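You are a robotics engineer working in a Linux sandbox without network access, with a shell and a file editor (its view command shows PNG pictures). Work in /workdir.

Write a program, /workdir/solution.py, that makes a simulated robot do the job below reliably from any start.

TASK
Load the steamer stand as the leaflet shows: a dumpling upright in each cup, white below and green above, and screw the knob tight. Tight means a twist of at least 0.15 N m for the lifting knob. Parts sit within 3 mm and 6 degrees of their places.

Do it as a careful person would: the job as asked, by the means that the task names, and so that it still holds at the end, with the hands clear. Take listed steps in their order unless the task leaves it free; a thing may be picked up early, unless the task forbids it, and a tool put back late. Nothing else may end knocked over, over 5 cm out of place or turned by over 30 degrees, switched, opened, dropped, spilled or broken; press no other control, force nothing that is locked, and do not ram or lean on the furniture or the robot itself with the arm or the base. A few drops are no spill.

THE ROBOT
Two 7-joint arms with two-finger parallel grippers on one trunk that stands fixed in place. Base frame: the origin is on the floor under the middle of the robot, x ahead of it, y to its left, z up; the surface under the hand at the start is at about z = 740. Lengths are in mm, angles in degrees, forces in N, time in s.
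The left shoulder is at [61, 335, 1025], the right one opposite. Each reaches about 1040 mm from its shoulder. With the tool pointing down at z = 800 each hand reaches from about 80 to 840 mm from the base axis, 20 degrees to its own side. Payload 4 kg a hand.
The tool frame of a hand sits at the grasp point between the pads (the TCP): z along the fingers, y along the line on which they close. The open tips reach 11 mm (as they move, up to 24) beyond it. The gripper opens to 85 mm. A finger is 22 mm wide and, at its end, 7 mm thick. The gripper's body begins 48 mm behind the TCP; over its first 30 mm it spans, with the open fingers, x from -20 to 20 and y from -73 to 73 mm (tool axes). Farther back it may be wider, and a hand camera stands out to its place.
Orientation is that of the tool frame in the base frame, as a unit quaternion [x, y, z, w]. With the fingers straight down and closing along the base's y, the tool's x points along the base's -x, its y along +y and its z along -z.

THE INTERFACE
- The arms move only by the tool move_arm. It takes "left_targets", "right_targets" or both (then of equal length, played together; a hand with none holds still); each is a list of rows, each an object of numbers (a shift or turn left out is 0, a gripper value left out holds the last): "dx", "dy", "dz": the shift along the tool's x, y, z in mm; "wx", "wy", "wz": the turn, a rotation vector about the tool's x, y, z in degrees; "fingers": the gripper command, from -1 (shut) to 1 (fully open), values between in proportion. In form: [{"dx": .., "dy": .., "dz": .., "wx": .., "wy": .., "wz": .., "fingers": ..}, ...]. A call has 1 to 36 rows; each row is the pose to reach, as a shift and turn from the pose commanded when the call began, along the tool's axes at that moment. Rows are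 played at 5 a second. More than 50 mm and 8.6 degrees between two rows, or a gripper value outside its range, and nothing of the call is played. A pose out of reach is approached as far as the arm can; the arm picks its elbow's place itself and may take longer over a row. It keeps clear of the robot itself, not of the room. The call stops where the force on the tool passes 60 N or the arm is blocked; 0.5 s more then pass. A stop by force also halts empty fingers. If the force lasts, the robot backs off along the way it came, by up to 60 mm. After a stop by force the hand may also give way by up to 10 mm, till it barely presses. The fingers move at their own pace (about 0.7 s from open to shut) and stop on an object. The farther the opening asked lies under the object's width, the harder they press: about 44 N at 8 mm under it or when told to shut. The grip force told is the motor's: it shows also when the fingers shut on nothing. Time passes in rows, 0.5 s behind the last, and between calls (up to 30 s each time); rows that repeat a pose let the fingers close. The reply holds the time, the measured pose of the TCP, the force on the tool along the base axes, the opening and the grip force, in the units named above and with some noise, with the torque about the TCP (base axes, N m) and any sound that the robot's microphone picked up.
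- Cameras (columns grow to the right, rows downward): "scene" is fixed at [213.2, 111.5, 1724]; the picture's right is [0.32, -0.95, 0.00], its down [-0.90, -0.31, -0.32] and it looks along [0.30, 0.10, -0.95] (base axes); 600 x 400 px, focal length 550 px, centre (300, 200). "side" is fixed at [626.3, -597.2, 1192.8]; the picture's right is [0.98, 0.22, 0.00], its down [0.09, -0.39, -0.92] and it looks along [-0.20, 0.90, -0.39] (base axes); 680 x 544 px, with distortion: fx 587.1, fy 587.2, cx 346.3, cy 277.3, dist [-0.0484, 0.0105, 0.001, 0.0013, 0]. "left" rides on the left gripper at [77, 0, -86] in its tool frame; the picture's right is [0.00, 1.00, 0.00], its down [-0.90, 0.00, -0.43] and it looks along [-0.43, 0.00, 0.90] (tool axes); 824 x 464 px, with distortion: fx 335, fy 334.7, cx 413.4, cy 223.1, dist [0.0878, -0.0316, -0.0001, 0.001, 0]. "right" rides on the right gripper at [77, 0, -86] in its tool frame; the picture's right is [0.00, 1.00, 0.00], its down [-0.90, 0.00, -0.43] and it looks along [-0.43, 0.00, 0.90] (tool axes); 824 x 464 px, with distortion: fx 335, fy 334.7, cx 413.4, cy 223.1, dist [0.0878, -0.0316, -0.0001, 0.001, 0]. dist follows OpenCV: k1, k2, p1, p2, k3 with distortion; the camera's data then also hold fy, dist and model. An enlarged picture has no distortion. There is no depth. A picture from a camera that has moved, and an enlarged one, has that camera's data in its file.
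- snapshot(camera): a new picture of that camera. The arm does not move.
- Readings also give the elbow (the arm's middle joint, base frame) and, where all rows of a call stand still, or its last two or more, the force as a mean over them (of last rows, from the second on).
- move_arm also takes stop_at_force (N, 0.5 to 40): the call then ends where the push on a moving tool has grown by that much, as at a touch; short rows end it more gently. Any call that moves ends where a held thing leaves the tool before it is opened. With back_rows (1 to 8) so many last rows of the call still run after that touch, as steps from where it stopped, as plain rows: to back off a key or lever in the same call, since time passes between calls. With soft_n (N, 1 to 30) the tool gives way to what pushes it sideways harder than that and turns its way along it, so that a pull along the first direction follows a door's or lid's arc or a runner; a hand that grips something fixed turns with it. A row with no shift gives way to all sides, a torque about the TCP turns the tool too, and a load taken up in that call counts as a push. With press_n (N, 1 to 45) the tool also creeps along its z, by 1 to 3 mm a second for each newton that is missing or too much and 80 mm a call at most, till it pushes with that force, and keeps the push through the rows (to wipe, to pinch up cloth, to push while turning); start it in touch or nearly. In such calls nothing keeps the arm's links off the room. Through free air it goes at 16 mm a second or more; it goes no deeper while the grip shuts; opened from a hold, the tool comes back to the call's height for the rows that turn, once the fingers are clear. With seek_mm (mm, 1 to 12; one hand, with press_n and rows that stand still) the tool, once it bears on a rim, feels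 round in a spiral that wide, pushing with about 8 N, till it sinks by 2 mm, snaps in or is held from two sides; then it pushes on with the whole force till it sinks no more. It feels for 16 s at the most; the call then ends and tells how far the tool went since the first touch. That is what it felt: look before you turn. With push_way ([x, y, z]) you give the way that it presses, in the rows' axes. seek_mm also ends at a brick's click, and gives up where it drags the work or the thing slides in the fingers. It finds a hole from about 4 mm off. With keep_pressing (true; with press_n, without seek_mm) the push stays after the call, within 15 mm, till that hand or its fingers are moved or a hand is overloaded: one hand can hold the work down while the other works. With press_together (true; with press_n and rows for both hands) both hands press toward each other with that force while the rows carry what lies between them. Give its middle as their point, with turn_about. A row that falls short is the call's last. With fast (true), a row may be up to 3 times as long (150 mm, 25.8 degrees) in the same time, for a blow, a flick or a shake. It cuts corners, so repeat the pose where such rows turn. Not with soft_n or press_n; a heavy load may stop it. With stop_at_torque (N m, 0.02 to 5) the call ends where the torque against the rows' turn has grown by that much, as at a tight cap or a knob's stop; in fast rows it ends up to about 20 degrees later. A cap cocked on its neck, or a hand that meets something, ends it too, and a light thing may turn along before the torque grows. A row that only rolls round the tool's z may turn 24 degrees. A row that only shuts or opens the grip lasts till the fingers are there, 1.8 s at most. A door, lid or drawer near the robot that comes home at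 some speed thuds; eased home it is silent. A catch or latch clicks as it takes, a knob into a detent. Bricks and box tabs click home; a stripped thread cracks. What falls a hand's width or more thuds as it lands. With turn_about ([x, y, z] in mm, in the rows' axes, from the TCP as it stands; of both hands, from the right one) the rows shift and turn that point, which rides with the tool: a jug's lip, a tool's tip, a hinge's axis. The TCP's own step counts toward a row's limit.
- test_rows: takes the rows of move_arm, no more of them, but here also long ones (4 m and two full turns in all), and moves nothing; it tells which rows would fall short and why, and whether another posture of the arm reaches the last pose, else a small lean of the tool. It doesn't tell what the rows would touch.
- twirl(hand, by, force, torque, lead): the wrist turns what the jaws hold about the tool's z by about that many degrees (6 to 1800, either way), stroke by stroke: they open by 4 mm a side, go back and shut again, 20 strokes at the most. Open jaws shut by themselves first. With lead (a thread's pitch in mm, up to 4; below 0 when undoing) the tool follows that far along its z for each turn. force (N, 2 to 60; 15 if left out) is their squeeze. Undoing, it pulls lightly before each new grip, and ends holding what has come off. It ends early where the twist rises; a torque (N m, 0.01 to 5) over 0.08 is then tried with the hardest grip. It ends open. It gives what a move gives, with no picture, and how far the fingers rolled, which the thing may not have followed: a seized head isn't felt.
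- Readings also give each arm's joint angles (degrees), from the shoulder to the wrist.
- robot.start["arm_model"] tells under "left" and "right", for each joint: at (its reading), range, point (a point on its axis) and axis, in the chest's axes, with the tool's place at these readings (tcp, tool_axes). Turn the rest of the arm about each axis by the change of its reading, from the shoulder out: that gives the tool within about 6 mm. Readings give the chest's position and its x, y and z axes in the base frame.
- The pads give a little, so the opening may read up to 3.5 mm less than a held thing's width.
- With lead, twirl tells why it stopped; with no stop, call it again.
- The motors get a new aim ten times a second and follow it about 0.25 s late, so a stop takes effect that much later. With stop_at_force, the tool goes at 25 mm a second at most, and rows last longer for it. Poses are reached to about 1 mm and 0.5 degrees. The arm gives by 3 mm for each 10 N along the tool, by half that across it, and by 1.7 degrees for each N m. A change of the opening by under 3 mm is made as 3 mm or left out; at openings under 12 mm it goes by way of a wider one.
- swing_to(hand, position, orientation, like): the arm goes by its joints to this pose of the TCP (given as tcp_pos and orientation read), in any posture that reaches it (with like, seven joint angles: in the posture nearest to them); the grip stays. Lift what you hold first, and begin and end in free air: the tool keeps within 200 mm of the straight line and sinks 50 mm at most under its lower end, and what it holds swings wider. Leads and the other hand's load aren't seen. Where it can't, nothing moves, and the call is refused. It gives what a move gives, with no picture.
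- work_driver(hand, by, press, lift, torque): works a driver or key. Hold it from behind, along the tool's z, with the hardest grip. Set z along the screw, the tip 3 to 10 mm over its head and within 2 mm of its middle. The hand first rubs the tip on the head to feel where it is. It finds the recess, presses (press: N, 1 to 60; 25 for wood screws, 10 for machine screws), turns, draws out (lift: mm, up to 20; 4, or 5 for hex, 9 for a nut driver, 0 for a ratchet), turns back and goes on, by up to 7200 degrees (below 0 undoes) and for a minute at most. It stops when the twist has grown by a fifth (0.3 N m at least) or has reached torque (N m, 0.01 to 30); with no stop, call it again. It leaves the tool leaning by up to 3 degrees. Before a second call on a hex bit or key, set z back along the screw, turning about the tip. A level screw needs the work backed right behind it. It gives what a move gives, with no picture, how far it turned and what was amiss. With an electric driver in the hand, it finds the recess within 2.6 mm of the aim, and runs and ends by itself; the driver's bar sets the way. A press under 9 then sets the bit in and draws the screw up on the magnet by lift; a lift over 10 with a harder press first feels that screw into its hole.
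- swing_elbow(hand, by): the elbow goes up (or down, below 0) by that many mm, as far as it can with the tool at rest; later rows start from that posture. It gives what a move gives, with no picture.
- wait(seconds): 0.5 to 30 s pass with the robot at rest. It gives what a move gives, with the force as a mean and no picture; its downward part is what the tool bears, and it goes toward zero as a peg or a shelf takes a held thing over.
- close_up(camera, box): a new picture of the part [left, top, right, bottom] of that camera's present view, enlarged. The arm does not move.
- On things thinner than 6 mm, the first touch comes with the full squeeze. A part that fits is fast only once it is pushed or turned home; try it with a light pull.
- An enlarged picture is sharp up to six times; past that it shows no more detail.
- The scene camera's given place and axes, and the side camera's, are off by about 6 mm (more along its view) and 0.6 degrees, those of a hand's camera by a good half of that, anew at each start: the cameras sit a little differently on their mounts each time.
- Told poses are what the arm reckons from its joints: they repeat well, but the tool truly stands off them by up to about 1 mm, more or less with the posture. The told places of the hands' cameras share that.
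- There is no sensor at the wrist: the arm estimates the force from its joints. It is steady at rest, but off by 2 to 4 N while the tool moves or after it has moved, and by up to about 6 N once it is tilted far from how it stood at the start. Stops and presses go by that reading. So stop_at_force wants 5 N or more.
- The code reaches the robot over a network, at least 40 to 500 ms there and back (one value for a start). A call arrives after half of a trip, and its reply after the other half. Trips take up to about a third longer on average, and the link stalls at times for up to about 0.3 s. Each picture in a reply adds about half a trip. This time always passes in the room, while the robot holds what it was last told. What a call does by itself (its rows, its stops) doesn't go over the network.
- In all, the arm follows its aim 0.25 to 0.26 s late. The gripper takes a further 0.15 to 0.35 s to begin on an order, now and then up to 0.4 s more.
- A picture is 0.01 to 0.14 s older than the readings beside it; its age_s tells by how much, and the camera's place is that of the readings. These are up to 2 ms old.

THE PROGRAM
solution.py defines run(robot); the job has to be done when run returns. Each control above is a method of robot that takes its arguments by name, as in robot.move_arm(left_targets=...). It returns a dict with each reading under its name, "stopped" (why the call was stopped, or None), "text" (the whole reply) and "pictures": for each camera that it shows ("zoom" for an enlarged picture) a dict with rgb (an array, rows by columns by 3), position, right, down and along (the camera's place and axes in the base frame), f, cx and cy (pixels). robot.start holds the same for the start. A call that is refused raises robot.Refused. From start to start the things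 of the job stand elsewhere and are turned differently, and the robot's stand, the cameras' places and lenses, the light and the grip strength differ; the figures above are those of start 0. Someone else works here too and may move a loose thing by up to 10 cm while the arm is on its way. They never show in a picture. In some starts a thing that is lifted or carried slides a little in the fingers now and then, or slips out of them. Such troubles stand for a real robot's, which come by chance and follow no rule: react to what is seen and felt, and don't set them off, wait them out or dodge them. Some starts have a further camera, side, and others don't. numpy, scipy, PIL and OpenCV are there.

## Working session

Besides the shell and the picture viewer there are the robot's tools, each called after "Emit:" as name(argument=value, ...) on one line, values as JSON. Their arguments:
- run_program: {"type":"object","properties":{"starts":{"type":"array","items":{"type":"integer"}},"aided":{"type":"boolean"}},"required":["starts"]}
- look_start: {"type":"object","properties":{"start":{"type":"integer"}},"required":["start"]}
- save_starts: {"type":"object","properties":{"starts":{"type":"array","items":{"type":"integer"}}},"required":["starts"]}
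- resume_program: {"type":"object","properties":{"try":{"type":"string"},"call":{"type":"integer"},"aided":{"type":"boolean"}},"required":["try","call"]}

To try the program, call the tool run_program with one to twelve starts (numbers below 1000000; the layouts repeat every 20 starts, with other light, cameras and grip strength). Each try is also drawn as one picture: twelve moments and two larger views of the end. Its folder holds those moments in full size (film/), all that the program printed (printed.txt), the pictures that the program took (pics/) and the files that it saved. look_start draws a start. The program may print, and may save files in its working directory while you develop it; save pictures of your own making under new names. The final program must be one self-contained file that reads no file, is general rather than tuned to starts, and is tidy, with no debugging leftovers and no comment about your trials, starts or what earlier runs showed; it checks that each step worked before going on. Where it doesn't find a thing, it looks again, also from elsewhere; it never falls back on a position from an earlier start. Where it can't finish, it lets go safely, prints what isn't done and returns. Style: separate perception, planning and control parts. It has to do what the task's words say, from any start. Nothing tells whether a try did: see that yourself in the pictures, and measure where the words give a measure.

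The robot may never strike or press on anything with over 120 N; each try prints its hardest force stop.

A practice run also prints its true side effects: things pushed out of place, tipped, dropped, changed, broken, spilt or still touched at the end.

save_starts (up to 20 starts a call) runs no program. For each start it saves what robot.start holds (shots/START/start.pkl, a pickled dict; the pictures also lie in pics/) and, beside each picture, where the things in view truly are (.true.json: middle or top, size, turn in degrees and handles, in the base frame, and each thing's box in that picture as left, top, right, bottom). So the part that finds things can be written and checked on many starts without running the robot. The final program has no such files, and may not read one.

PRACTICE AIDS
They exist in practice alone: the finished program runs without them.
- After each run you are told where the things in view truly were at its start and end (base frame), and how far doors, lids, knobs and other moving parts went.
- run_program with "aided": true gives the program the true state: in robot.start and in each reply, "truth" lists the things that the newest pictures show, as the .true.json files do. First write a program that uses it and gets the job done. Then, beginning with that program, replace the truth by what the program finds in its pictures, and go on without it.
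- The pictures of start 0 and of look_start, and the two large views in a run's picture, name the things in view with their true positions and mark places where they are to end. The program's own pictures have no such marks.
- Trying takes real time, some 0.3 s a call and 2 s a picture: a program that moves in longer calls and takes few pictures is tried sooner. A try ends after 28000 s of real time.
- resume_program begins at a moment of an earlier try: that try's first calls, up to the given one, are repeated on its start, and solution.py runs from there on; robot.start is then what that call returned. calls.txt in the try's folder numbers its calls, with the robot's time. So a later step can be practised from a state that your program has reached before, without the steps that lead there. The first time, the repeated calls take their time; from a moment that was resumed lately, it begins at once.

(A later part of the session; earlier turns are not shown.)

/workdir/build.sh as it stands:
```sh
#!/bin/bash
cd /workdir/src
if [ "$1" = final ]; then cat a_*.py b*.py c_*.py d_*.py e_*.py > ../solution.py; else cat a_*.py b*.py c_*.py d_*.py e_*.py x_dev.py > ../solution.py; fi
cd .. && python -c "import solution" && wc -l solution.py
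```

```bash
cd /workdir; cat src/c_plan.py src/d_control.py
```

```text
# =============================================================================
# Planning
# =============================================================================


class Mishap(Exception):
    """Something did not go as planned; the step may be tried anew."""


class Astray(Mishap):
    """A mishap which shows that things are no longer where they were seen."""


@dataclass
class Load:
    """A part in the fingers, and its pose in the tool frame."""
    part: Part
    held: np.ndarray

    @property
    def points(self):
        kind = self.part.kind
        return carry(self.held, np.vstack([circle(height, kind.radius, 16) for height in (0.0, kind.height)]))


class World:
    """What is known about the table: where things stand and what to keep off."""

    def __init__(self, room):
        self.room, self.table = room, NOMINAL_TABLE
        self.stand, self.loose, self.fitted = None, [], []

    @property
    def top_plate(self):
        return next((part for part in reversed(self.fitted) if part.kind is PLATE), None)

    @property
    def post_top(self):
        return self.table + POST_HEIGHT

    def place_for(self, kind):
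        """Where the next part, of a given kind, is to stand."""
        if kind in DUMPLINGS:
            return carry(self.top_plate.pose, CUPS[sum(part.kind is kind for part in self.fitted)])
        column = sum(HUB_HEIGHT if part.kind is PLATE else part.kind.height
                     for part in self.fitted if part.kind not in DUMPLINGS)
        return self.stand.pose[:3, 3] + (STAND.height + column + THREAD_LENGTH * (kind is KNOB)) * UP

    def move_stand(self, motion):
        for part in [self.stand, *self.fitted]:
            part.pose = motion @ part.pose

    def obstacles(self, but=None):
        """Upright rings (x, y, inner radius, outer radius, top) round all things but one."""
        rings = [(*self.stand.pose[:2, 3], 0.0, POST_RADIUS, self.post_top)]
        rings += [(x, y, 0.0, 25.0, self.table + CLUTTER_HEIGHT) for x, y in self.room.clutter]
        for part in [self.stand, *self.loose, *self.fitted]:
            if part is not but:
                kind, (x, y, z) = part.kind, part.middle
                lean = math.sin(math.radians(tilt(part.pose)))
                radius = kind.radius + lean * max(kind.height / 2 - kind.radius / 2, 0.0)
                top = z + kind.height / 2 * abs(part.pose[2, 2]) + lean * kind.radius
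                rings.append((x, y, RIM_RADIUS - 1.5 if kind is PLATE else 0.0, radius, top))
        return np.array(rings)


@functools.lru_cache(maxsize=None)
def hand_points(opening):
    """Points on the hand's surface, in the tool frame; densest at the fingertips."""
    clouds = []
    for box in hand_boxes(opening):
        step = 5.0 if box[2][1] > -20 else 9.0 if box[2][1] > -90 else 30.0
        axes = [np.linspace(a, b, math.ceil((b - a) / step) + 1) for a, b in box]
        cloud = np.stack(np.meshgrid(*axes), -1).reshape(-1, 3)
        clouds.append(cloud[np.any((cloud == cloud.min(0)) | (cloud == cloud.max(0)), axis=1)])
    return np.vstack(clouds)


class Planner:
    """Chooses hand poses and ways that the arm reaches and that keep it off other things."""

    REACH = (272.0, 700.0)
    WRIST_TURN = 145.0
    ROOMY = 12.0
    PITCHES = (0, 10, -10, 20, -20, 30, -30)
    YAWS = np.arange(0.0, 360.0, 15.0)

    def __init__(self, world, linkage):
        self.world, self.linkage = world, linkage

    # ----- Reach and clearance -----

    @property
    def travel_height(self):
        """Height at which fingertips and loads pass over everything."""
        knob_on = any(part.kind is KNOB for part in self.world.fitted)
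        return self.world.post_top + 24.0 + knob_on * KNOB.height

    def wrist_offset(self, tool):
        return tool[:3, 3] - WRIST_LENGTH * tool[:3, 2] - self.linkage.shoulder

    def wrist_turn(self, tool):
        """The last joint's angle off the middle of its range, with the elbow up."""
        return wrap(bearing(self.wrist_offset(tool)) + 180.0 - tool_angles(tool)[0])

    def strain(self, tool):
        """By how much a pose lies outside the arm's comfortable range; 0 inside."""
        distance = np.linalg.norm(self.wrist_offset(tool))
        return (max(self.REACH[0] - distance, distance - self.REACH[1], 0.0)
                + max(abs(self.wrist_turn(tool)) - self.WRIST_TURN, 0.0))

    def room_gaps(self, points):
        """How far points keep from the leaflet (along x) and from the wall (along y)."""
        room = self.world.room
        x, y, z = points.T
        before = room.leaflet_foot + (z - self.world.table) * math.tan(math.radians(LEAFLET_LEAN)) - x
        beside = np.maximum(room.leaflet_span[0] - y, y - room.leaflet_span[1])
        return np.array([np.maximum(before, beside).min(), room.wall - y.max()])

    def clearance(self, tool, opening, rings):
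        points = carry(tool, hand_points(opening))
        gap = self.room_gaps(points).min()
        points = points[points[:, 2] < self.world.post_top + self.ROOMY]
        rings = rings[np.linalg.norm(rings[:, :2] - tool[:2, 3], axis=1) < rings[:, 3] + 170.0]
        if not len(points) or not len(rings):
            return gap
        radial = np.linalg.norm(points[:, None, :2] - rings[:, :2], axis=2)
        across = np.maximum(radial - rings[:, 3], np.where(rings[:, 2] > 0, rings[:, 2] - radial, -99))
        above = points[:, 2:] - rings[:, 4]
        outside = np.hypot(np.maximum(across, 0), np.maximum(above, 0))
        return min(gap, (outside + np.minimum(np.maximum(across, above), 0)).min())

    def cost(self, tool, opening, rings):
        """Cost of coming straight down to a pose from the travel height."""
        strain = max(self.strain(tool), self.strain(at_height(tool, self.travel_height + 50.0)))
        if strain > 40.0:
            return 1000.0 + strain
        gap = self.clearance(tool, opening, rings)
        return (3.0 * strain + max(self.ROOMY - gap, 0.0) + 10.0 * max(3.0 - gap, 0.0)
                + abs(self.wrist_turn(tool)) / 100.0)

    # ----- Ways through free air -----

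    def shortfall(self, tool, body):
        """By how much a body that rides on the tool is too near the leaflet or the wall, or too low to travel."""
        points = carry(tool, body)
        return np.maximum(np.r_[20.0 - self.room_gaps(points), self.travel_height - points[:, 2].min()], 0.0)

    def raised(self, tool, body):
        return shifted(tool, self.shortfall(tool, body)[2] * UP)

    def cleared(self, tool, body):
        tool = self.raised(tool, body)
        return shifted(tool, -self.shortfall(tool, body) * (1, 1, 0))

    def route(self, joints, goal, body, depth=0):
        """Stations (tool pose, joints) by which the arm swings to a goal, clear of everything."""
        last = self.linkage.posture(goal)
        if last is None or depth > 5:
            raise Mishap("the arm finds no way there")
        path = [self.linkage.forward(joints + (last - joints) * share)[0] for share in np.linspace(0, 1, 17)]
        lacks = np.array([self.shortfall(tool, body) for tool in path])
        excess = (lacks - np.maximum(lacks[0], lacks[-1]) - (3.0, 3.0, 6.0)).max(1)
        if excess.max() < 0.0:
            return [(goal, last)]
        worst = np.argmax(excess)
        via = shifted(path[worst], (lacks[worst] + 15.0 * (lacks[worst] > 0)) * (-1, -1, 1))
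        first = self.route(joints, via, body, depth + 1)
        return first + self.route(first[-1][1], goal, body, depth + 1)

    # ----- Places to look from -----

    def viewpoint(self, spot, body, wrist_turn, pitch, height):
        """A tool pose, some height over a spot, from which the camera looks at that spot."""
        tool = tool_pose(spot + height * UP, bearing(spot - self.linkage.shoulder) + 180.0 - wrist_turn, pitch)
        camera, gaze = carry(tool, CAMERA), tool[:3, :3] @ GAZE
        seen = camera + gaze * (spot[2] - camera[2]) / gaze[2]
        return self.cleared(shifted(tool, spot - seen), body)

    def viewpoints(self, spot, body, choices):
        """Those of some (wrist turn, pitch, height) viewpoints that the arm reaches with ease."""
        tools = [self.viewpoint(spot, body, *choice) for choice in choices]
        return [tool for tool in tools if self.strain(tool) < 20.0]

    def scan(self, attempt):
        """Tool poses from which the camera sees the whole of the work, from the wall onwards."""
        x, height = ((420.0, 215.0), (350.0, 260.0), (470.0, 190.0))[attempt % 3]
        tools = [tool_pose((x, self.world.room.wall - back, self.world.table + height), 90.0)
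                 for back in np.arange(80.0, 700.0, 140.0) + 35.0 * (attempt % 3)]
        return [tool for tool in tools if self.strain(tool) < 30.0]

    def peek(self, tool, body):
        """A pose like one over the stand, moved aside so that a held plate does not hide the stand."""
        post = self.world.stand.pose[:3, 3]
        options = []
        for swing in (0, 20, -20, 40, -40, 60, -60, 90, -90, 120, -120):
            turned = pose(post, turn(swing * UP)) @ pose(-post) @ tool
            aside = shifted(turned, 150.0 * unit((post - turned[:3, 3]) * (1, 1, 0)))
            options.append((self.strain(aside) + self.shortfall(aside, body)[:2].sum() + abs(swing) / 20.0, aside))
        return self.cleared(min(options, key=lambda option: option[0])[1], body)

    # ----- Grasps, and poses that set a part down -----

    @staticmethod
    def pinch(kind, spot, yaw, pitch):
        """The tool pose whose pads meet at a spot."""
        tool = tool_pose(spot, yaw, pitch)
        return shifted(tool, -tool[:3, 2] * (tip_reach(kind.width) - kind.pinch_depth))

    def best_pinch(self, kind, spot, pitch, rings):
        tools = [self.pinch(kind, spot, yaw, pitch) for yaw in self.YAWS]
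        return min(((self.cost(tool, kind.opening, rings), tool) for tool in tools), key=lambda option: option[0])

    def rim_pinch(self, plate, side, flipped):
        """The tool pose that pinches a plate's rim; side is an angle in the plate's own axes."""
        spot = RIM_RADIUS * heading(side) + PLATE.pinch_height * UP
        return plate @ self.pinch(PLATE, spot, side + (90.0 if flipped else -90.0), 0.0)

    def plate_goals(self, place):
        """The poses in which a plate is right: square to the robot, or to the plate below."""
        below = self.world.top_plate
        yaw = 0.0 if below is None else bearing(below.pose[:3, 0])
        return [pose(place, turn((yaw + quarter) * UP)) for quarter in (0, 90, 180, 270)]

    def release_place(self, kind, place):
        """The place at which a part is let go: the hand cannot follow the short sleeve all the way down."""
        return place + 25.0 * (kind is SHORT_SLEEVE) * UP

    def grasp(self, part, place):
        """The tool pose that takes an upright part so that it can also be stood at a place."""
        kind, rings, options = part.kind, self.world.obstacles(but=part), []
        if kind is PLATE:
            for quarter, offset, flipped in itertools.product((0, 90, 180, 270), (0.0, 22.5, 45.0), (False, True)):
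                side = quarter + (offset if flipped else -offset)
                take = self.rim_pinch(part.pose, side, flipped)
                put = min(self.cost(self.rim_pinch(goal, side, flipped), kind.opening, rings)
                          + self.plate_swing(part.pose, goal) for goal in self.plate_goals(place))
                options.append((self.cost(take, kind.opening, rings) + put + (offset == 0.0), take))
        for pitch in self.PITCHES if kind is not PLATE else ():
            penalty = 0.3 * abs(pitch) + (2.0 if pitch < 0 else 0.0)
            if not options or penalty < min(cost for cost, _ in options):
                take = self.best_pinch(kind, carry(part.pose, kind.pinch_height * UP), pitch, rings)
                put = self.best_pinch(kind, self.release_place(kind, place) + kind.pinch_height * UP, pitch, rings)
                options.append((take[0] + put[0] + penalty, take[1]))
        return min(options, key=lambda option: option[0])[1]

    @staticmethod
    def plate_swing(start, goal):
        return abs(wrap(bearing(goal[:3, 0]) - bearing(start[:3, 0]))) / 60.0

    def setting(self, load, place):
        """The pose in which a load best stands upright at a place."""
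        kind, rings = load.part.kind, self.world.obstacles(but=load.part)
        grip = np.linalg.inv(load.held)
        if kind is PLATE:
            return min(self.plate_goals(place), key=lambda goal: self.plate_swing(load.part.pose, goal)
                       + self.cost(goal @ grip, kind.opening, rings))
        lift = self.release_place(kind, place) - place
        goals = [pose(place, turn((yaw - tool_angles(grip)[0]) * UP)) for yaw in self.YAWS]
        return min(goals, key=lambda goal: self.cost(shifted(goal @ grip, lift), kind.opening, rings))

    def knob_pinch(self, knob):
        """The tool pose from which the knob is twirled, with the wrist wound back for a stroke."""
        spot = carry(knob.pose, KNOB.pinch_height * UP)
        return self.pinch(KNOB, spot, bearing(spot - self.linkage.shoulder) + 180.0 + 100.0, 0.0)

    def lowest_on_post(self, tool, kind):
        """A pose, raised till the hand's body clears the post that rises between the fingers."""
        while self.clearance(tool, kind.width, self.world.obstacles()[:1]) < 2.0 and tool[2, 3] < self.travel_height:
            tool = shifted(tool, UP)
        return tool


# =============================================================================
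# Control
# =============================================================================


class Arm:
    """One arm, moved by absolute tool poses."""

    MAX_ROWS, ROW_TURN = 35, 4.0

    def __init__(self, robot, side):
        self.robot, self.side, self.reply = robot, side, robot.start
        self.linkage = Linkage(robot.start, side)

    def reading(self, name):
        return self.reply[f"{self.side}_{name}"]

    @property
    def pose(self):
        return pose(self.reading("tcp_pos"), Rotation.from_quat(self.reading("orientation")).as_matrix())

    @property
    def joints(self):
        return np.array(self.reading("joint angles"))

    @property
    def width(self):
        return self.reading("width")

    @property
    def squeeze(self):
        return self.reading("grasp_force")

    def _done(self, reply):
        self.reply = reply
        return reply["stopped"]

    def _rows(self, rows, **options):
        return self._done(self.robot.move_arm(**{f"{self.side}_targets": rows}, **options))

    def move(self, target, step=20.0, **options):
        """Go straight to a pose by steps of some length; tell why the arm stopped early, if it did."""
        change = np.linalg.inv(self.pose) @ target
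        shift, twist = change[:3, 3], Rotation.from_matrix(change[:3, :3]).as_rotvec(degrees=True)
        count = math.ceil(max(np.linalg.norm(shift) / step, np.linalg.norm(twist) / self.ROW_TURN, 1.0))
        shares = np.arange(1, min(count, self.MAX_ROWS) + 1) / count
        rows = [dict(zip(("dx", "dy", "dz", "wx", "wy", "wz"), (share * np.r_[shift, twist]).tolist()))
                for share in np.r_[shares, shares[-1]]]
        stopped = self._rows(rows, **options)
        return stopped if stopped or count <= self.MAX_ROWS else self.move(target, step, **options)

    def swing(self, target, joints):
        """Go by the joints to a pose in a given posture; tell why the arm stopped early, if it did."""
        orientation = Rotation.from_matrix(target[:3, :3]).as_quat().tolist()
        try:
            return self._done(self.robot.swing_to(hand=self.side, position=target[:3, 3].tolist(),
                                                  orientation=orientation, like=joints.tolist()))
        except self.robot.Refused:
            path = [self.linkage.forward(between)[0] for between in np.linspace(self.joints, joints, 7)[1:-1]]
            return next(filter(None, map(self.move, [*path, target])), None)

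    def grip(self, opening):
        command = float(np.clip(2 * opening / FULL_OPENING - 1, -1, 1))
        for _ in range(3):
            if not self._rows([{"fingers": command}] * 2) or abs(self.width - opening) < 3.0:
                break
        self._done(self.robot.wait(seconds=0.5))

    def seek(self, force, radius):
        """Feel round for a hole under the tool, pressing straight down."""
        return self._rows([{}] * 3, press_n=force, seek_mm=radius, push_way=(-UP @ self.pose[:3, :3]).tolist())

    def twirl(self, angle, torque):
        return self._done(self.robot.twirl(hand=self.side, by=angle, force=15, torque=torque, lead=THREAD_PITCH))


class Eye:
    """The camera on an arm's hand."""

    def __init__(self, robot, arm):
        self.robot, self.arm, self.mount_error = robot, arm, np.eye(4)
        self.first = self._view(robot.start["pictures"][arm.side])
        self.mount = np.linalg.inv(arm.pose) @ self.first.told

    def _view(self, picture):
        return View(picture, self.arm.pose, self.arm.width, self.mount_error)

    def look(self):
        return self._view(self.robot.snapshot(camera=self.arm.side)["pictures"][self.arm.side])

    def look_closely(self, point, zoom=2.5):
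        size = np.array(self.first.rgb.shape[1::-1])
        pixel = self.first.project(point, self.arm.pose @ self.mount @ self.mount_error)
        corner = np.clip(pixel - size / zoom / 2, 0, size - size / zoom)
        reply = self.robot.close_up(camera=self.arm.side, box=np.r_[corner, corner + size / zoom].tolist())
        return self._view(reply["pictures"]["zoom"])
```

```bash
cd /workdir; cat src/e_job.py src/x_dev.py; cat rep.sh; cat ds.py
```

```text
class Hand:
    """The working hand: moves that keep to the plan and watch over the load."""

    def __init__(self, arm, eye, plan):
        self.arm, self.eye, self.plan, self.load = arm, eye, plan, None

    @property
    def body(self):
        """Points on the hand and its load, in the tool frame."""
        hand = hand_points(round(self.arm.width))
        return hand if self.load is None else np.vstack([hand, self.load.points])

    @property
    def load_pose(self):
        return self.arm.pose @ self.load.held

    def _see_through(self, motion):
        """Make a motion, going on after a false alarm about the load."""
        for _ in range(4):
            stopped = motion()
            if not stopped:
                return
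            if self.load is None or "held thing" not in stopped:
                break
            self.check_load()
        raise Mishap(stopped)

    def move(self, target, step=10.0):
        self._see_through(lambda: self.arm.move(target, step))

    def feel(self, target, step, force):
        """Creep towards a pose till something is touched; tell how far off it the tool has stayed."""
        stopped = self.arm.move(target, step, stop_at_force=force)
        if stopped and self.load is not None and "held thing" in stopped:
            self.check_load()
        return float(np.linalg.norm(self.arm.pose[:3, 3] - target[:3, 3]))

    def lower(self, target):
        """Go down to a pose that should be free, without pressing on anything that is in the way."""
        left = math.inf
        for _ in range(5):
            before, left = left, self.feel(target, 5.0, 7.0)
            if left < 1.5:
                return
            if left > before - 1.5:
                break
        raise Astray("something is in the hand's way")

    def rise(self):
        target = self.plan.raised(self.arm.pose, self.body)
        if target[2, 3] > self.arm.pose[2, 3] + 2.0:
            self.move(target)

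    def go(self, goal):
        """Go up, and across to a pose or to the lowest one over it at which the hand may travel."""
        self.rise()
        goal = self.plan.raised(goal, self.body)
        distance, angle = difference(self.arm.pose, goal)
        if distance > 20.0 or angle > 5.0:
            for station in self.plan.route(self.arm.joints, goal, self.body):
                self._see_through(lambda: self.arm.swing(*station))
        elif distance > 1.0 or angle > 0.5:
            self.move(goal)
        distance, angle = difference(self.arm.pose, goal)
        if distance > 5.0 or angle > 3.0:
            raise Mishap("the arm did not get there")

    def look_from(self, tool):
        self.go(tool)
        return self.eye.look()

    def grips(self, kind):
        """Whether the fingers feel something of about a kind's width."""
        return self.arm.squeeze > 0.5 and self.arm.width > 0.5 * kind.width

    def close_softly(self, width):
        """Close by stages on something that dents, and anew, a little farther, while it is not felt."""
        self.arm.grip(width + 6.8)
        for opening in (width, width - 0.4, width - 1.0):
            self.arm.grip(width + 3.4)
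            self.arm.grip(opening)
            if self.arm.squeeze > 0.45:
                break

    def close_on(self, part):
        kind, held = part.kind, np.linalg.inv(self.arm.pose) @ part.pose
        if kind in DUMPLINGS:
            self.close_softly(kind.width)
        else:
            self.arm.grip(0.0)
            if not self.grips(kind):
                self.arm.grip(kind.opening)
                raise Astray(f"the fingers missed the {kind.name}")
        if kind is not PLATE:
            held[1, 3] -= carry(held, kind.pinch_height * UP)[1]
        self.load = Load(part, held)

    def check_load(self):
        """Measure how the load sits in the fingers, if it is still there."""
        kind, tool, guess, found = self.load.part.kind, self.arm.pose, self.load_pose, None
        felt = self.grips(kind)
        if kind is PLATE and felt:
            found = find_plate(self.eye.look(), guess, 30.0)
        elif kind in DUMPLINGS or felt:
            view = self.eye.look_closely(carry(guess, kind.height / 2 * UP))
            fit = measure_held(view, kind, tool, self.arm.width, guess)
            if kind in DUMPLINGS and fit.support < DUMPLING_SUPPORT:
                found = guess if felt or fit.support > 0.3 else None
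            elif fit.support > LEAST_SUPPORT:
                found = fit.pose
        if found is None and felt:
            raise Mishap(f"the {kind.name} sits askew in the fingers")
        if found is None:
            self.load = None
            raise Astray(f"the {kind.name} slipped out of the fingers")
        if kind not in DUMPLINGS or difference(guess, found)[0] > 1.6:
            self.load.held = np.linalg.inv(tool) @ found

    def release(self):
        """Let go of the load, which is then expected where the fingers held it."""
        part = self.load.part
        part.pose, self.load = self.load_pose, None
        self.arm.grip(part.kind.opening - 3.0 * (part.kind in DUMPLINGS))


# =============================================================================
# The job
# =============================================================================


class Job:
    """The leaflet's steps, each looked over before the next begins."""

    ATTEMPTS = 6
    CALIBRATION_VIEWS = ((45, 0, 150), (45, 25, 130), (-45, -10, 150), (-45, 25, 190), (-130, 25, 130), (-130, 0, 150))
    SEARCH_VIEWS = ((0, 10, 200), (90, 10, 200), (-90, 10, 200), (45, 0, 260))
    SECOND_VIEWS = ((60, 10, 110), (-60, 10, 110))
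    STROKE, TIGHTENING_TORQUE = 150.0, 0.24

    def __init__(self, robot):
        self.arm, self.idle_arm = Arm(robot, "left"), Arm(robot, "right")
        self.eye = Eye(robot, self.arm)
        self.palette = Palette(self.eye.first)
        self.world = World(Room([self.eye.first], self.palette))
        self.plan = Planner(self.world, self.arm.linkage)
        self.hand = Hand(self.arm, self.eye, self.plan)
        self.up_to_date, self.tight = True, False

    @property
    def remaining(self):
        return STEPS[len(self.world.fitted):]

    def run(self):
        self.park_idle_arm()
        self.insist(self.survey)
        while self.remaining:
            self.insist(self.fit_next)
        self.insist(self.tighten)

    def insist(self, step):
        """Try a step till it works, for so many attempts."""
        for attempt in range(self.ATTEMPTS):
            try:
                return step(attempt)
            except Mishap as mishap:
                self.up_to_date &= not isinstance(mishap, Astray)
                print(f"Trouble: {mishap}.")
        raise Mishap("the step would not work")

    def park_idle_arm(self):
        """Swing the other hand out to its own side, where it is in the way of nothing."""
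        tool, shoulder = self.idle_arm.pose, self.idle_arm.linkage.shoulder
        swing = -15.0 - bearing(tool[:3, 3] - shoulder)
        parked = tool_pose(shoulder + 430.0 * heading(-15.0) + 50.0 * UP, tool_angles(tool)[0] + swing)
        if swing < -10.0:
            self.idle_arm.swing(parked, self.idle_arm.linkage.posture(parked))

    # ----- Finding things -----

    def scan(self, attempt):
        self.hand.rise()
        self.arm.grip(FULL_OPENING)
        return [self.hand.look_from(tool) for tool in self.plan.scan(attempt)]

    def survey(self, attempt):
        """Look the table over, calibrate the camera on a plate, and find all the parts."""
        world, views = self.world, self.scan(attempt)
        plates = take_stock(views, self.palette, Room(views, self.palette), world.table, [PLATE] * 2)
        if not plates:
            raise Mishap("no plate is to be seen")
        self.calibrate(min(plates, key=lambda plate: plate.pose[1, 3]).pose)
        for view in views:
            view.mount_error = self.eye.mount_error
        world.room = Room(views, self.palette)
        parts = take_stock(views, self.palette, world.room, world.table, (STAND, *STEPS))
        world.stand = next((part for part in parts if part.kind is STAND), None)
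        if world.stand is None:
            raise Mishap("the stand is not to be seen")
        world.loose = [part for part in parts if part is not world.stand]
        world.room.explain(parts)

    def calibrate(self, plate):
        sightings, self.eye.mount_error = [], np.eye(4)
        for tool in self.plan.viewpoints(plate[:3, 3], self.hand.body, self.CALIBRATION_VIEWS):
            view = self.hand.look_from(tool)
            found = find_plate(view, plate, 25.0)
            if found is not None:
                sightings.append((view.told, found))
        if len(sightings) < 4:
            raise Mishap("the plate to calibrate on is not to be seen")
        error, plate, misfit = calibrate(sightings)
        if misfit > 2.5:
            raise Mishap("the views of the plate do not agree")
        self.eye.mount_error, self.world.table = error, plate[2, 3]

    def restock(self, attempt):
        """Look the table over anew for the parts that are still to be fitted."""
        world, views = self.world, self.scan(attempt)
        self.check_stand(best_views(views, world.stand.middle)[0])
        world.loose = take_stock(views, self.palette, world.room, world.table, self.remaining,
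                                 [world.stand, *world.fitted])
        self.up_to_date = True

    def check_stand(self, view):
        """Follow the stand by its top plate or its disc; if it is not where it was, look for it."""
        world = self.world
        mark = world.top_plate or world.stand
        found = self.sight(mark, view)
        for tool in self.plan.viewpoints(mark.middle, self.hand.body, self.SEARCH_VIEWS) if found is None else ():
            view = self.hand.look_from(tool)
            if mark.kind is PLATE:
                found = find_plate(view, mark.pose, 130.0)
            else:
                fits = find_standing([view], self.palette, world.room, STAND, [world.table])
                found = next((fit.pose for fit in fits if fit.support > 0.5), None)
            if found is not None:
                break
        if found is None:
            raise Mishap("the stand is not to be seen")
        found = pose((*found[:2, 3], mark.pose[2, 3]), turn(bearing(found[:3, 0]) * UP))
        world.move_stand(found @ np.linalg.inv(pose(mark.pose[:3, 3], turn(bearing(mark.pose[:3, 0]) * UP))))

    def sight(self, part, view=None, floors=()):
        """A part's pose in a view or in a new picture, if it is about where it is expected."""
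        if part.kind is PLATE:
            return find_plate(view or self.eye.look(), part.pose, 25.0)
        fit = measure_standing(view or self.eye.look_closely(part.middle), part.kind, part.pose, floors)
        return fit.pose if fit.support > LEAST_SUPPORT else None

    def locate(self, part):
        """Bring a loose part's pose up to date, and tell how the part has moved."""
        found = self.sight(part, floors=[self.world.table, self.world.table + BOARD_HEIGHT])
        if found is None:
            raise Astray(f"the {part.kind.name} is not where it was")
        old, part.pose = Part(part.kind, part.pose), found
        return found @ np.linalg.inv(old.pose) if part.kind is PLATE else pose(part.middle - old.middle)

    # ----- The steps -----

    def fit_next(self, attempt):
        kind, world = self.remaining[0], self.world
        if self.hand.load is None:
            if not self.up_to_date or not any(part.kind is kind for part in world.loose):
                self.restock(attempt)
            self.take(self.choose(kind))
        part = self.hand.load.part
        if kind in DUMPLINGS:
            self.set_in_cup()
        else:
            self.thread()
        self.hand.release()
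        self.inspect(part)
        world.loose.remove(part)
        world.fitted.append(part)
        print(f"The {kind.name} is in place.")

    def choose(self, kind):
        """The left plate goes first; of other parts, the one nearest to the stand."""
        parts = [part for part in self.world.loose if part.kind is kind]
        if not parts:
            raise Mishap(f"no {kind.name} is to be seen")
        return min(parts, key=lambda part: -part.pose[1, 3] if kind is PLATE else apart(part.pose, self.world.stand.pose))

    def take(self, part):
        self.hand.rise()
        self.arm.grip(part.kind.opening)
        for _ in range(3):
            tool = self.plan.grasp(part, self.world.place_for(part.kind))
            self.hand.go(tool)
            planned, tool = tool, self.locate(part) @ tool
            if difference(planned, tool)[0] < 5.0:
                break
        self.hand.go(tool)
        self.hand.lower(tool)
        if part.kind is not PLATE:
            tool = self.locate(part) @ tool
            if difference(self.arm.pose, tool)[0] > 1.2:
                self.hand.lower(tool)
        self.hand.close_on(part)
        self.hand.rise()
        self.hand.check_load()

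    def bring_over(self):
        """Bring the load over its place, both freshly measured; give the pose that the load is to have there."""
        hand, kind = self.hand, self.hand.load.part.kind
        for _ in range(3):
            goal = self.plan.setting(hand.load, self.world.place_for(kind))
            tool = self.plan.raised(goal @ np.linalg.inv(hand.load.held), hand.body)
            view = hand.look_from(self.plan.peek(tool, hand.body) if kind is PLATE else tool)
            self.check_stand(view)
            place = self.world.place_for(kind)
            if np.linalg.norm(place - goal[:3, 3]) > 6.0:
                continue
            if kind is PLATE:
                goal = min(self.plan.plate_goals(place), key=lambda other: difference(other, goal)[1])
                hand.go(goal @ np.linalg.inv(hand.load.held))
            hand.check_load()
            if kind is not PLATE:
                goal = pose(place, levelling(hand.load_pose[:3, 2]) @ hand.load_pose[:3, :3])
            if difference(hand.load_pose, goal)[1] < 6.0:
                return goal
        raise Mishap(f"the {kind.name} does not keep still over its place")

    def set_in_cup(self):
        hand, goal = self.hand, self.bring_over()
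        tool = goal @ np.linalg.inv(hand.load.held)
        fingertips = carry(tool, hand_points(hand.load.part.kind.width))[:, 2].min()
        tool = shifted(tool, max(0.7, self.world.top_plate.pose[2, 3] + FLOOR_HEIGHT + 1.0 - fingertips) * UP)
        hand.go(tool)
        hand.lower(tool)

    def thread(self):
        """Lower the load over the post, as far as its seat or as the hand can follow."""
        hand, goal = self.hand, self.bring_over()
        kind, tip = hand.load.part.kind, self.world.post_top
        seated = goal @ np.linalg.inv(hand.load.held)
        end = self.plan.lowest_on_post(shifted(seated, -1.5 * UP), kind)
        hand.go(seated)
        hand.lower(shifted(seated, (tip + 5.0 - goal[2, 3]) * UP))
        if kind is PLATE:
            hand.feel(shifted(seated, (tip - 14.0 - goal[2, 3]) * UP), 3.0, 9.0)
            hand.check_load()
            if hand.load_pose[2, 3] > tip - 4.0 or apart(hand.load_pose, goal) > 3.0:
                raise Mishap("the plate has missed the post")
        for force in (6.0, 6.0, 9.0):
            left = hand.feel(at_height(self.arm.pose, end[2, 3]), 3.0, force)
            if hand.load_pose[2, 3] > tip - 3.5:
                self.arm.seek(8.0, 4.0)
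            elif left < 4.0:
                break
        if hand.load_pose[2, 3] > tip - 3.5:
            raise Mishap(f"the {kind.name} does not go over the post")

    def seated(self, part, view):
        """The pose of a part that a view shows in or near its place on the stand."""
        place = self.world.place_for(part.kind)
        if part.kind in DUMPLINGS:
            fit = search_dumpling(view, pose(place), grid(LEVEL, 8.0, 0.5))
            return fit.pose if fit.support > DUMPLING_SUPPORT else None
        return self.sight(Part(part.kind, at_height(part.pose, place[2])), view if part.kind is PLATE else None)

    def misplacement(self, kind, found):
        """How far a pose is from a kind's place, as a share of what is allowed."""
        place = self.world.place_for(kind)
        askew = min(difference(goal, found)[1] for goal in self.plan.plate_goals(place)) if kind is PLATE else 0.0
        return max(np.linalg.norm(found[:3, 3] - place) / PLACE_TOLERANCE, askew / TURN_TOLERANCE)

    def inspect(self, part):
        """See that a part that was let go sits in its place; a doubt is settled from other sides."""
        self.hand.rise()
        sightings = []
        for tool in [self.arm.pose, *self.plan.viewpoints(part.middle, self.hand.body, self.SECOND_VIEWS)]:
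            view = self.hand.look_from(tool)
            if part.kind is not PLATE:
                self.check_stand(view)
            found = self.seated(part, view)
            if found is not None:
                sightings.append(found[:3, 3])
                part.pose = pose(np.mean(sightings, axis=0), found[:3, :3])
                if self.misplacement(part.kind, part.pose) < 0.75:
                    return
        if not sightings:
            raise Astray(f"the {part.kind.name} is not in its place")
        raise Mishap(f"the {part.kind.name} sits off its place")

    def tighten(self, attempt):
        """Screw the knob down, stroke by stroke, till it takes the torque; then see that it is down."""
        knob = self.world.fitted[-1]
        self.hand.rise()
        self.arm.grip(KNOB.opening)
        self.check_stand(self.hand.look_from(self.plan.knob_pinch(knob)))
        start = self.plan.knob_pinch(knob)
        self.hand.go(start)
        self.hand.lower(start)
        for _ in range(math.ceil(1.15 * 360.0 * THREAD_LENGTH / THREAD_PITCH / self.STROKE)):
            stopped = self.arm.twirl(self.STROKE, self.TIGHTENING_TORQUE)
            if stopped:
                break
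            self.hand.move(pose(self.arm.pose[:3, 3], start[:3, :3]))
        views = [self.hand.look_from(tool) for tool in self.plan.viewpoints(knob.middle, self.hand.body, self.SECOND_VIEWS)]
        seat = self.world.post_top - 14.0
        knob.pose = measure_height(views, KNOB, at_height(knob.pose, seat))
        if not stopped or "torque" not in stopped or knob.pose[2, 3] > seat + 3.0:
            raise Mishap("the knob is not tight")
        self.tight = True


def run(robot):
    job = Job(robot)
    try:
        job.run()
    except Mishap as mishap:
        print(f"Not done: {mishap}.")


# ---- development wrapper ----
import pickle, sys, traceback, time
LOG = []
_NAMES={'steamer stand':STAND,'steamer plate':PLATE,'short sleeve':SHORT_SLEEVE,'long sleeve':LONG_SLEEVE,'lifting knob':KNOB,'white potato dumpling':WHITE,'green potato dumpling':GREEN}
class Spy:
    def __init__(s, robot): s.r=robot; s.start=robot.start; s.Refused=robot.Refused; s.state=robot.start; s.truth=robot.start.get('truth',[]); s.n=0; s.elbow=0; s.rolled=0; s.te=0
    def __getattr__(s, name):
        def call(**k):
            rep=getattr(s.r,name)(**k); s.n+=1
            if name in('snapshot','close_up'):
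                p=dict(list(rep['pictures'].values())[0]); p['rgb']=cv2.imencode('.png',p['rgb'])[1]
                f=sys._getframe(2); tags=[]
                while f and len(tags)<4: tags.append(f.f_code.co_name); f=f.f_back
                s.truth=rep.get('truth',[])
                LOG.append(dict(tag='<'.join(tags),call=s.n,kind=(JOB.remaining or [KNOB])[0].name,err=JOB.eye.mount_error,pic=p,truth=s.truth,state={a:b for a,b in s.state.items() if a not in('pictures','truth','text','arm_model')}))
            else:
                s.state=rep
                s.elbow=max(getattr(s,'elbow',0),rep['left_elbow'][1])
                if name=='twirl': s.rolled=getattr(s,'rolled',0)+rep['fingers rolled']; s.te=max(getattr(s,'te',0),rep['left_elbow'][1])
                if rep['stopped'] or rep.get('heard'): print(f"   #{s.n} t={rep['time_s']} {name} stop: {str(rep['stopped'])[:70]} | {rep.get('heard')} | tcp {rep['left_tcp_pos']} w {rep['left_width']} f {rep['left_grasp_force']} F {rep['left_contact_force']}")
            return rep
        return call
def _truth(kind,p):
    c=[t for t in SPY.truth if _NAMES.get(t['name']) is kind]
    if not c or p is None: return None
    m=carry(p,UP*(53 if kind is STAND else kind.height/2)); t=min(c,key=lambda t:np.linalg.norm(t['centre']-m))
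    return f"err {np.round(m-t['centre'],1)} tilt {tilt(p):.1f}/{t['tilt']}"
def _all():
    T={}
    for e in LOG[-8:]:
        if 'scan' in e['tag']: T.update({(t['name'],tuple(t['centre'])):t for t in e['truth'] if t['name'] in _NAMES})
    return ' '.join(_NAMES[t['name']].name[:2]+str([int(c) for c in t['centre']]+[t['tilt']]).replace(' ','') for t in T.values() if t['tilt'] or t['name']==next(k for k,v in _NAMES.items() if v is (JOB.remaining or [KNOB])[0]))
def _wrap(name,after):
    f=globals()[name]
    def g(*a,**k):
        r=f(*a,**k); after(r,*a,**k); return r
    globals()[name]=g
_who=lambda: sys._getframe(3).f_code.co_name+'<'+sys._getframe(4).f_code.co_name
_wrap('measure_standing',lambda r,v,kind,*a,**k: print(f"     #{SPY.n} standing {kind.name} {_who()} s={r.support:.2f} {_truth(kind,r.pose)}"))
_wrap('measure_held',lambda r,v,kind,T,w,g: print(f"     #{SPY.n} held {kind.name} s={r.support:.2f} w={w} f={JOB.arm.squeeze} slid {np.round((r.pose-g)[:3,3]@T[:3,:3],1)} {difference(g,r.pose,True)[1]:.1f} {_truth(kind,r.pose)}"))
_wrap('search_dumpling',lambda r,v,g,S: sys._getframe(2).f_code.co_name!='measure_held' and print(f"     #{SPY.n} cup {_who()} s={r.support:.2f} off {np.round((r.pose-g)[:2,3],1)} {_truth(JOB.remaining[0] if JOB.remaining[0] in DUMPLINGS else WHITE,r.pose)}"))
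_wrap('measure_height',lambda r,v,kind,g: print(f"     #{SPY.n} height {kind.name} {len(v)} {np.round(r[:3,3],1)} {_truth(kind,r)}"))
_wrap('find_plate',lambda r,v,g,reach: print(f"     #{SPY.n} plate {_who()} {None if r is None else np.round(difference(g,r),1)} {_truth(PLATE,r)}"))
_wrap('take_stock',lambda r,*a,**k: print(f"     #{SPY.n} stock",' '.join(p.kind.name[:2]+str(np.round([*p.pose[:3,3],tilt(p.pose)]).astype(int).tolist()).replace(' ','') for p in r)+'\n        truth '+_all()))
_wrap('calibrate',lambda r,S: print(f"     calib {len(S)} {np.round(r[0][:3,3],1)} table {r[1][2,3]:.1f} res {r[2]:.2f}"))
_init=Job.__init__
def _init2(s,robot):
    global JOB; JOB=s; _init(s,robot)
Job.__init__=_init2
_run=run
def run(robot):
    global SPY; SPY=Spy(robot); t0=time.process_time()
    try: _run(SPY)
    except Exception: traceback.print_exc(file=sys.stdout)
    finally: pickle.dump(LOG,open('log.pkl','wb'))
    print('END',SPY.n,SPY.state['time_s'],'tight',JOB.tight,'rolled',getattr(SPY,'rolled',0),'elbow',SPY.elbow,getattr(SPY,'te',0),'wall',JOB.world.room.wall,'cpu',round(time.process_time()-t0)); print(' '*2500+'.')
#!/bin/bash
# short report of runs: troubles, stops, end
for d in /workdir/runs/$1*; do echo "== $(basename $d)"; grep -v '^\.\.\.' $d/printed.txt | grep -E "Trouble|Not done|END|Traceback|Error|thud|crack|height|  truth|held thing" | cut -c1-${2:-170} | sed 's/stopped in row [0-9]* (left hand): //; s/stopped (left hand): //; s/the held thing left the tool[^|]*/LEFT /'; done
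import pickle, cv2, numpy as np, glob
def log(run):
    L=pickle.load(open(glob.glob(f'/workdir/runs/{run}*/log.pkl')[0],'rb'))
    return L
def pic(e):
    p=dict(e['pic']); p['rgb']=cv2.imdecode(p['rgb'],1); return p
def bgr(e): return pic(e)['rgb'][...,::-1].copy()
import os
exec(open('/workdir/src/a_model.py').read())
for f in sorted(glob.glob('/workdir/src/b*.py')): exec(compile(open(f).read(),f,'exec'))
RUNS=['011_start4']+[f'012_start{s}' for s in (0,1,2,3,5,6,7,8)]
NAMES={'steamer stand':STAND,'steamer plate':PLATE,'short sleeve':SHORT_SLEEVE,'long sleeve':LONG_SLEEVE,'lifting knob':KNOB,'white potato dumpling':WHITE,'green potato dumpling':GREEN}
def tool(e): s=e['state']; return pose(s['left_tcp_pos'],Rotation.from_quat(s['left_orientation']).as_matrix())
def view(e,err=np.eye(4)): return View(pic(e),tool(e),e['state']['left_width'],err)
def tpose(t):
    k=NAMES[t['name']]; z=t['foot_top_z'][0] if t['tilt']==0 else t['centre'][2]-k.height/2
    p=pose([*t['centre'][:2],z],turn(UP*t['yaw'])); return p
def things(e,kind): return [(tpose(t),t) for t in e['truth'] if NAMES.get(t['name']) is kind]
def vec(p): return np.round(np.r_[p[:3,3],Rotation.from_matrix(p[:3,:3]).as_rotvec(degrees=True)],2)
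np.set_printoptions(suppress=True,linewidth=200)
def mount(r,L=None):
    f=f'/workdir/cache/{r}.npy'
    if os.path.exists(f): return np.load(f)
    L=L or log(r); E=[e for e in L if e['tag']=='calib']
    tp=min(things(E[0],PLATE),key=lambda p:p[0][1,3])[0]
    S=[(v,*vent_sightings(v,find_plate(v,tp,20))) for v in map(view,E)]
    err=calibrate(S,tp)[0]; os.makedirs('/workdir/cache',exist_ok=True); np.save(f,err); return err
KINDS={k.name:k for k in NAMES.values()}
def draw(v,kind,where,im=None,col=(0,0,255)):
    im=np.ascontiguousarray(v.rgb[...,::-1]).astype(np.uint8) if im is None else im
    o=Outline(v,kind,where)
    for p in v.project(carry(where,o.points)): cv2.circle(im,tuple(int(round(c*16)) for c in p),14,col,-1,cv2.LINE_AA,4)
    return im
def crop(v,im,where,kind,half=35):
    c=v.project(carry(where,kind.height/2*UP)); h=half*v.scale(where[:3,3])
    M=np.array([[h/160,0,c[0]-h],[0,h/160,c[1]-h]]); return cv2.warpAffine(im,M,(320,320),flags=cv2.WARP_INVERSE_MAP|cv2.INTER_LINEAR)
XY=np.eye(3)[:2]; XYZ=np.eye(3)
def nview(e): return View(pic(e),tool(e),e['state']['left_width'],e['err'])
def bycall(L,n): return [e for e in L if e['call']==n][0]
```

```bash
cd /workdir; ./build.sh; ls runs | tail -20
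```

```text
1689 solution.py
023_start6
023_start7
023_start9
024_start5
025_start1
025_start11
025_start2
025_start3
025_start4
025_start6
025_start7
025_start8
026_start12
026_start13
026_start14
026_start15
026_start16
026_start17
026_start18
026_start19
```

Emit:
run_program(starts=[13,14,12,5,10,9,15,16], aided=true)

```text
start 13: the program ran to its end; ended at 938 s after 374 calls; force stops 0; side effects: none; picture: runs/027_start13/film.png
truly, at the start (base frame, mm): steamer stand middle [427.0, 162.0, 793.0], turned -91.0 degrees; short sleeve middle [272.0, 209.0, 758.0], turned -86.0 degrees; steamer plate middle [335.0, 393.0, 751.0], turned -88.0 degrees; white potato dumpling middle [484.0, 439.0, 763.0], turned -90.0 degrees; white potato dumpling middle [484.0, 383.0, 763.0], turned -53.0 degrees; white potato dumpling middle [484.0, 327.0, 763.0], turned -16.0 degrees; white potato dumpling middle [484.0, 271.0, 763.0], turned 21.0 degrees; long sleeve middle [276.0, 151.0, 765.0], turned -86.0 degrees; steamer plate middle [328.0, -49.0, 751.0], turned -100.0 degrees; green potato dumpling middle [487.0, 19.0, 763.0], turned -93.0 degrees; green potato dumpling middle [485.0, -37.0, 763.0], turned -56.0 degrees; green potato dumpling middle [482.0, -93.0, 763.0], turned -19.0 degrees; green potato dumpling middle [480.0, -149.0, 763.0], turned 18.0 degrees; lifting knob middle [280.0, 93.0, 773.0], turned -86.0 degrees; green dumpling board middle [483.0, -65.0, 744.0], turned -93.0 degrees; peg board middle [276.0, 151.0, 750.0], turned -86.0 degrees
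truly, at the end (base frame, mm): steamer stand middle [427.0, 162.0, 793.0], turned -91.0 degrees; short sleeve middle [427.0, 162.0, 762.0], turned 173.0 degrees; steamer plate middle [427.0, 162.0, 783.0], turned -90.0 degrees; white potato dumpling middle [461.0, 196.0, 790.0], turned 45.0 degrees; white potato dumpling middle [393.0, 129.0, 790.0], turned -68.0 degrees; white potato dumpling middle [393.0, 197.0, 790.0], turned 0.0 degrees; white potato dumpling middle [461.0, 129.0, 790.0], turned -85.0 degrees; long sleeve middle [428.0, 162.0, 802.0], turned -41.0 degrees; steamer plate middle [427.0, 163.0, 830.0], turned -90.0 degrees; green potato dumpling middle [461.0, 129.0, 837.0], turned -78.0 degrees; green potato dumpling middle [393.0, 197.0, 837.0], turned -40.0 degrees; green potato dumpling middle [392.0, 130.0, 837.0], turned 88.0 degrees; green potato dumpling middle [460.0, 197.0, 837.0], turned 108.0 degrees; lifting knob middle [427.0, 162.0, 857.0], turned -109.0 degrees; peg board middle [276.0, 151.0, 750.0], turned -86.0 degrees; steamer stand leaflet middle [640.0, 150.0, 873.0], turned -89.0 degrees
                                                                                                                                                                                                                                                                                                                                                                                                                                                                                                                                                                                                                                                                                                                                                                                                                                                                                                                                                                                                                                                                                                                                                                                                                                                                                                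                                                                                                                                                                                                                                                                                                                                                                                                                                                                                                                                                                                                                                                                                                                                                                                                                                                                                                                                                                                                                                                                                                                                                                                                                                                                                                  .

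start 14: the program ran to its end; ended at 970 s after 388 calls; force stops 0; side effects: none; picture: runs/027_start14/film.png
truly, at the start (base frame, mm): steamer stand middle [412.0, 263.0, 793.0], turned -89.0 degrees; short sleeve middle [264.0, 334.0, 758.0], turned -88.0 degrees; steamer plate middle [322.0, 478.0, 751.0], turned 95.0 degrees; white potato dumpling middle [490.0, 551.0, 763.0], turned -91.0 degrees; white potato dumpling middle [489.0, 495.0, 763.0], turned -54.0 degrees; white potato dumpling middle [488.0, 439.0, 763.0], turned -17.0 degrees; white potato dumpling middle [487.0, 383.0, 763.0], turned 20.0 degrees; long sleeve middle [266.0, 276.0, 765.0], turned -88.0 degrees; steamer plate middle [331.0, 70.0, 751.0], turned -85.0 degrees; green potato dumpling middle [476.0, 157.0, 763.0], turned -84.0 degrees; green potato dumpling middle [481.0, 101.0, 763.0], turned -47.0 degrees; green potato dumpling middle [487.0, 45.0, 763.0], turned -10.0 degrees; green potato dumpling middle [492.0, -10.0, 763.0], turned 27.0 degrees; lifting knob middle [268.0, 218.0, 773.0], turned -88.0 degrees; green dumpling board middle [484.0, 73.0, 744.0], turned -84.0 degrees; three well tin middle [310.0, -165.0, 764.0], turned -90.0 degrees
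truly, at the end (base frame, mm): steamer stand middle [412.0, 263.0, 793.0], turned -89.0 degrees; short sleeve middle [412.0, 263.0, 762.0], turned -106.0 degrees; steamer plate middle [412.0, 263.0, 783.0], turned 90.0 degrees; white potato dumpling middle [445.0, 297.0, 790.0], turned 14.0 degrees; white potato dumpling middle [378.0, 229.0, 790.0], turned -68.0 degrees; white potato dumpling middle [379.0, 297.0, 790.0], turned -121.0 degrees; white potato dumpling middle [446.0, 229.0, 790.0], turned -86.0 degrees; long sleeve middle [411.0, 263.0, 802.0], turned -103.0 degrees; steamer plate middle [411.0, 263.0, 830.0], turned -90.0 degrees; green potato dumpling middle [445.0, 229.0, 837.0], turned -86.0 degrees; green potato dumpling middle [378.0, 297.0, 837.0], turned -48.0 degrees; green potato dumpling middle [376.0, 229.0, 837.0], turned 80.0 degrees; green potato dumpling middle [445.0, 296.0, 837.0], turned 118.0 degrees; lifting knob middle [412.0, 263.0, 857.0], turned 10.0 degrees; peg board middle [266.0, 276.0, 750.0], turned -88.0 degrees; green dumpling board middle [484.0, 73.0, 744.0], turned -84.0 degrees
                                                                                                                                                                                                                                                                                                                                                                                                                                                                                                                                                                                                                                                                                                                                                                                                                                                                                                                                                                                                                                                                                                                                                                                                                                                                                                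                                                                                                                                                                                                                                                                                                                                                                                                                                                                                                                                                                                                                                                                                                                                                                                                                                                                                                                                                                                                                                                                                                                                                                                                                                                                                                  .

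start 12: the program ran to its end; ended at 850 s after 455 calls; force stops 0; side effects: none; picture: runs/027_start12/film.png
truly, at the start (base frame, mm): steamer stand middle [535.0, 165.0, 793.0], turned -90.0 degrees; short sleeve middle [423.0, 237.0, 758.0], turned -88.0 degrees; steamer plate middle [405.0, 395.0, 751.0], turned -90.0 degrees; white potato dumpling middle [578.0, 457.0, 763.0], turned -92.0 degrees; white potato dumpling middle [576.0, 401.0, 763.0], turned -55.0 degrees; white potato dumpling middle [573.0, 345.0, 763.0], turned -18.0 degrees; white potato dumpling middle [571.0, 289.0, 763.0], turned 19.0 degrees; long sleeve middle [425.0, 179.0, 765.0], turned -88.0 degrees; steamer plate middle [415.0, -86.0, 751.0], turned -92.0 degrees; green potato dumpling middle [574.0, 47.0, 763.0], turned -87.0 degrees; green potato dumpling middle [577.0, -9.0, 763.0], turned -50.0 degrees; green potato dumpling middle [580.0, -65.0, 763.0], turned -13.0 degrees; green potato dumpling middle [583.0, -121.0, 763.0], turned 24.0 degrees; lifting knob middle [427.0, 121.0, 773.0], turned -88.0 degrees; carrying handle middle [410.0, -641.0, 786.0], turned -90.0 degrees; tiffin carrier middle [545.0, -620.0, 827.0], turned -90.0 degrees
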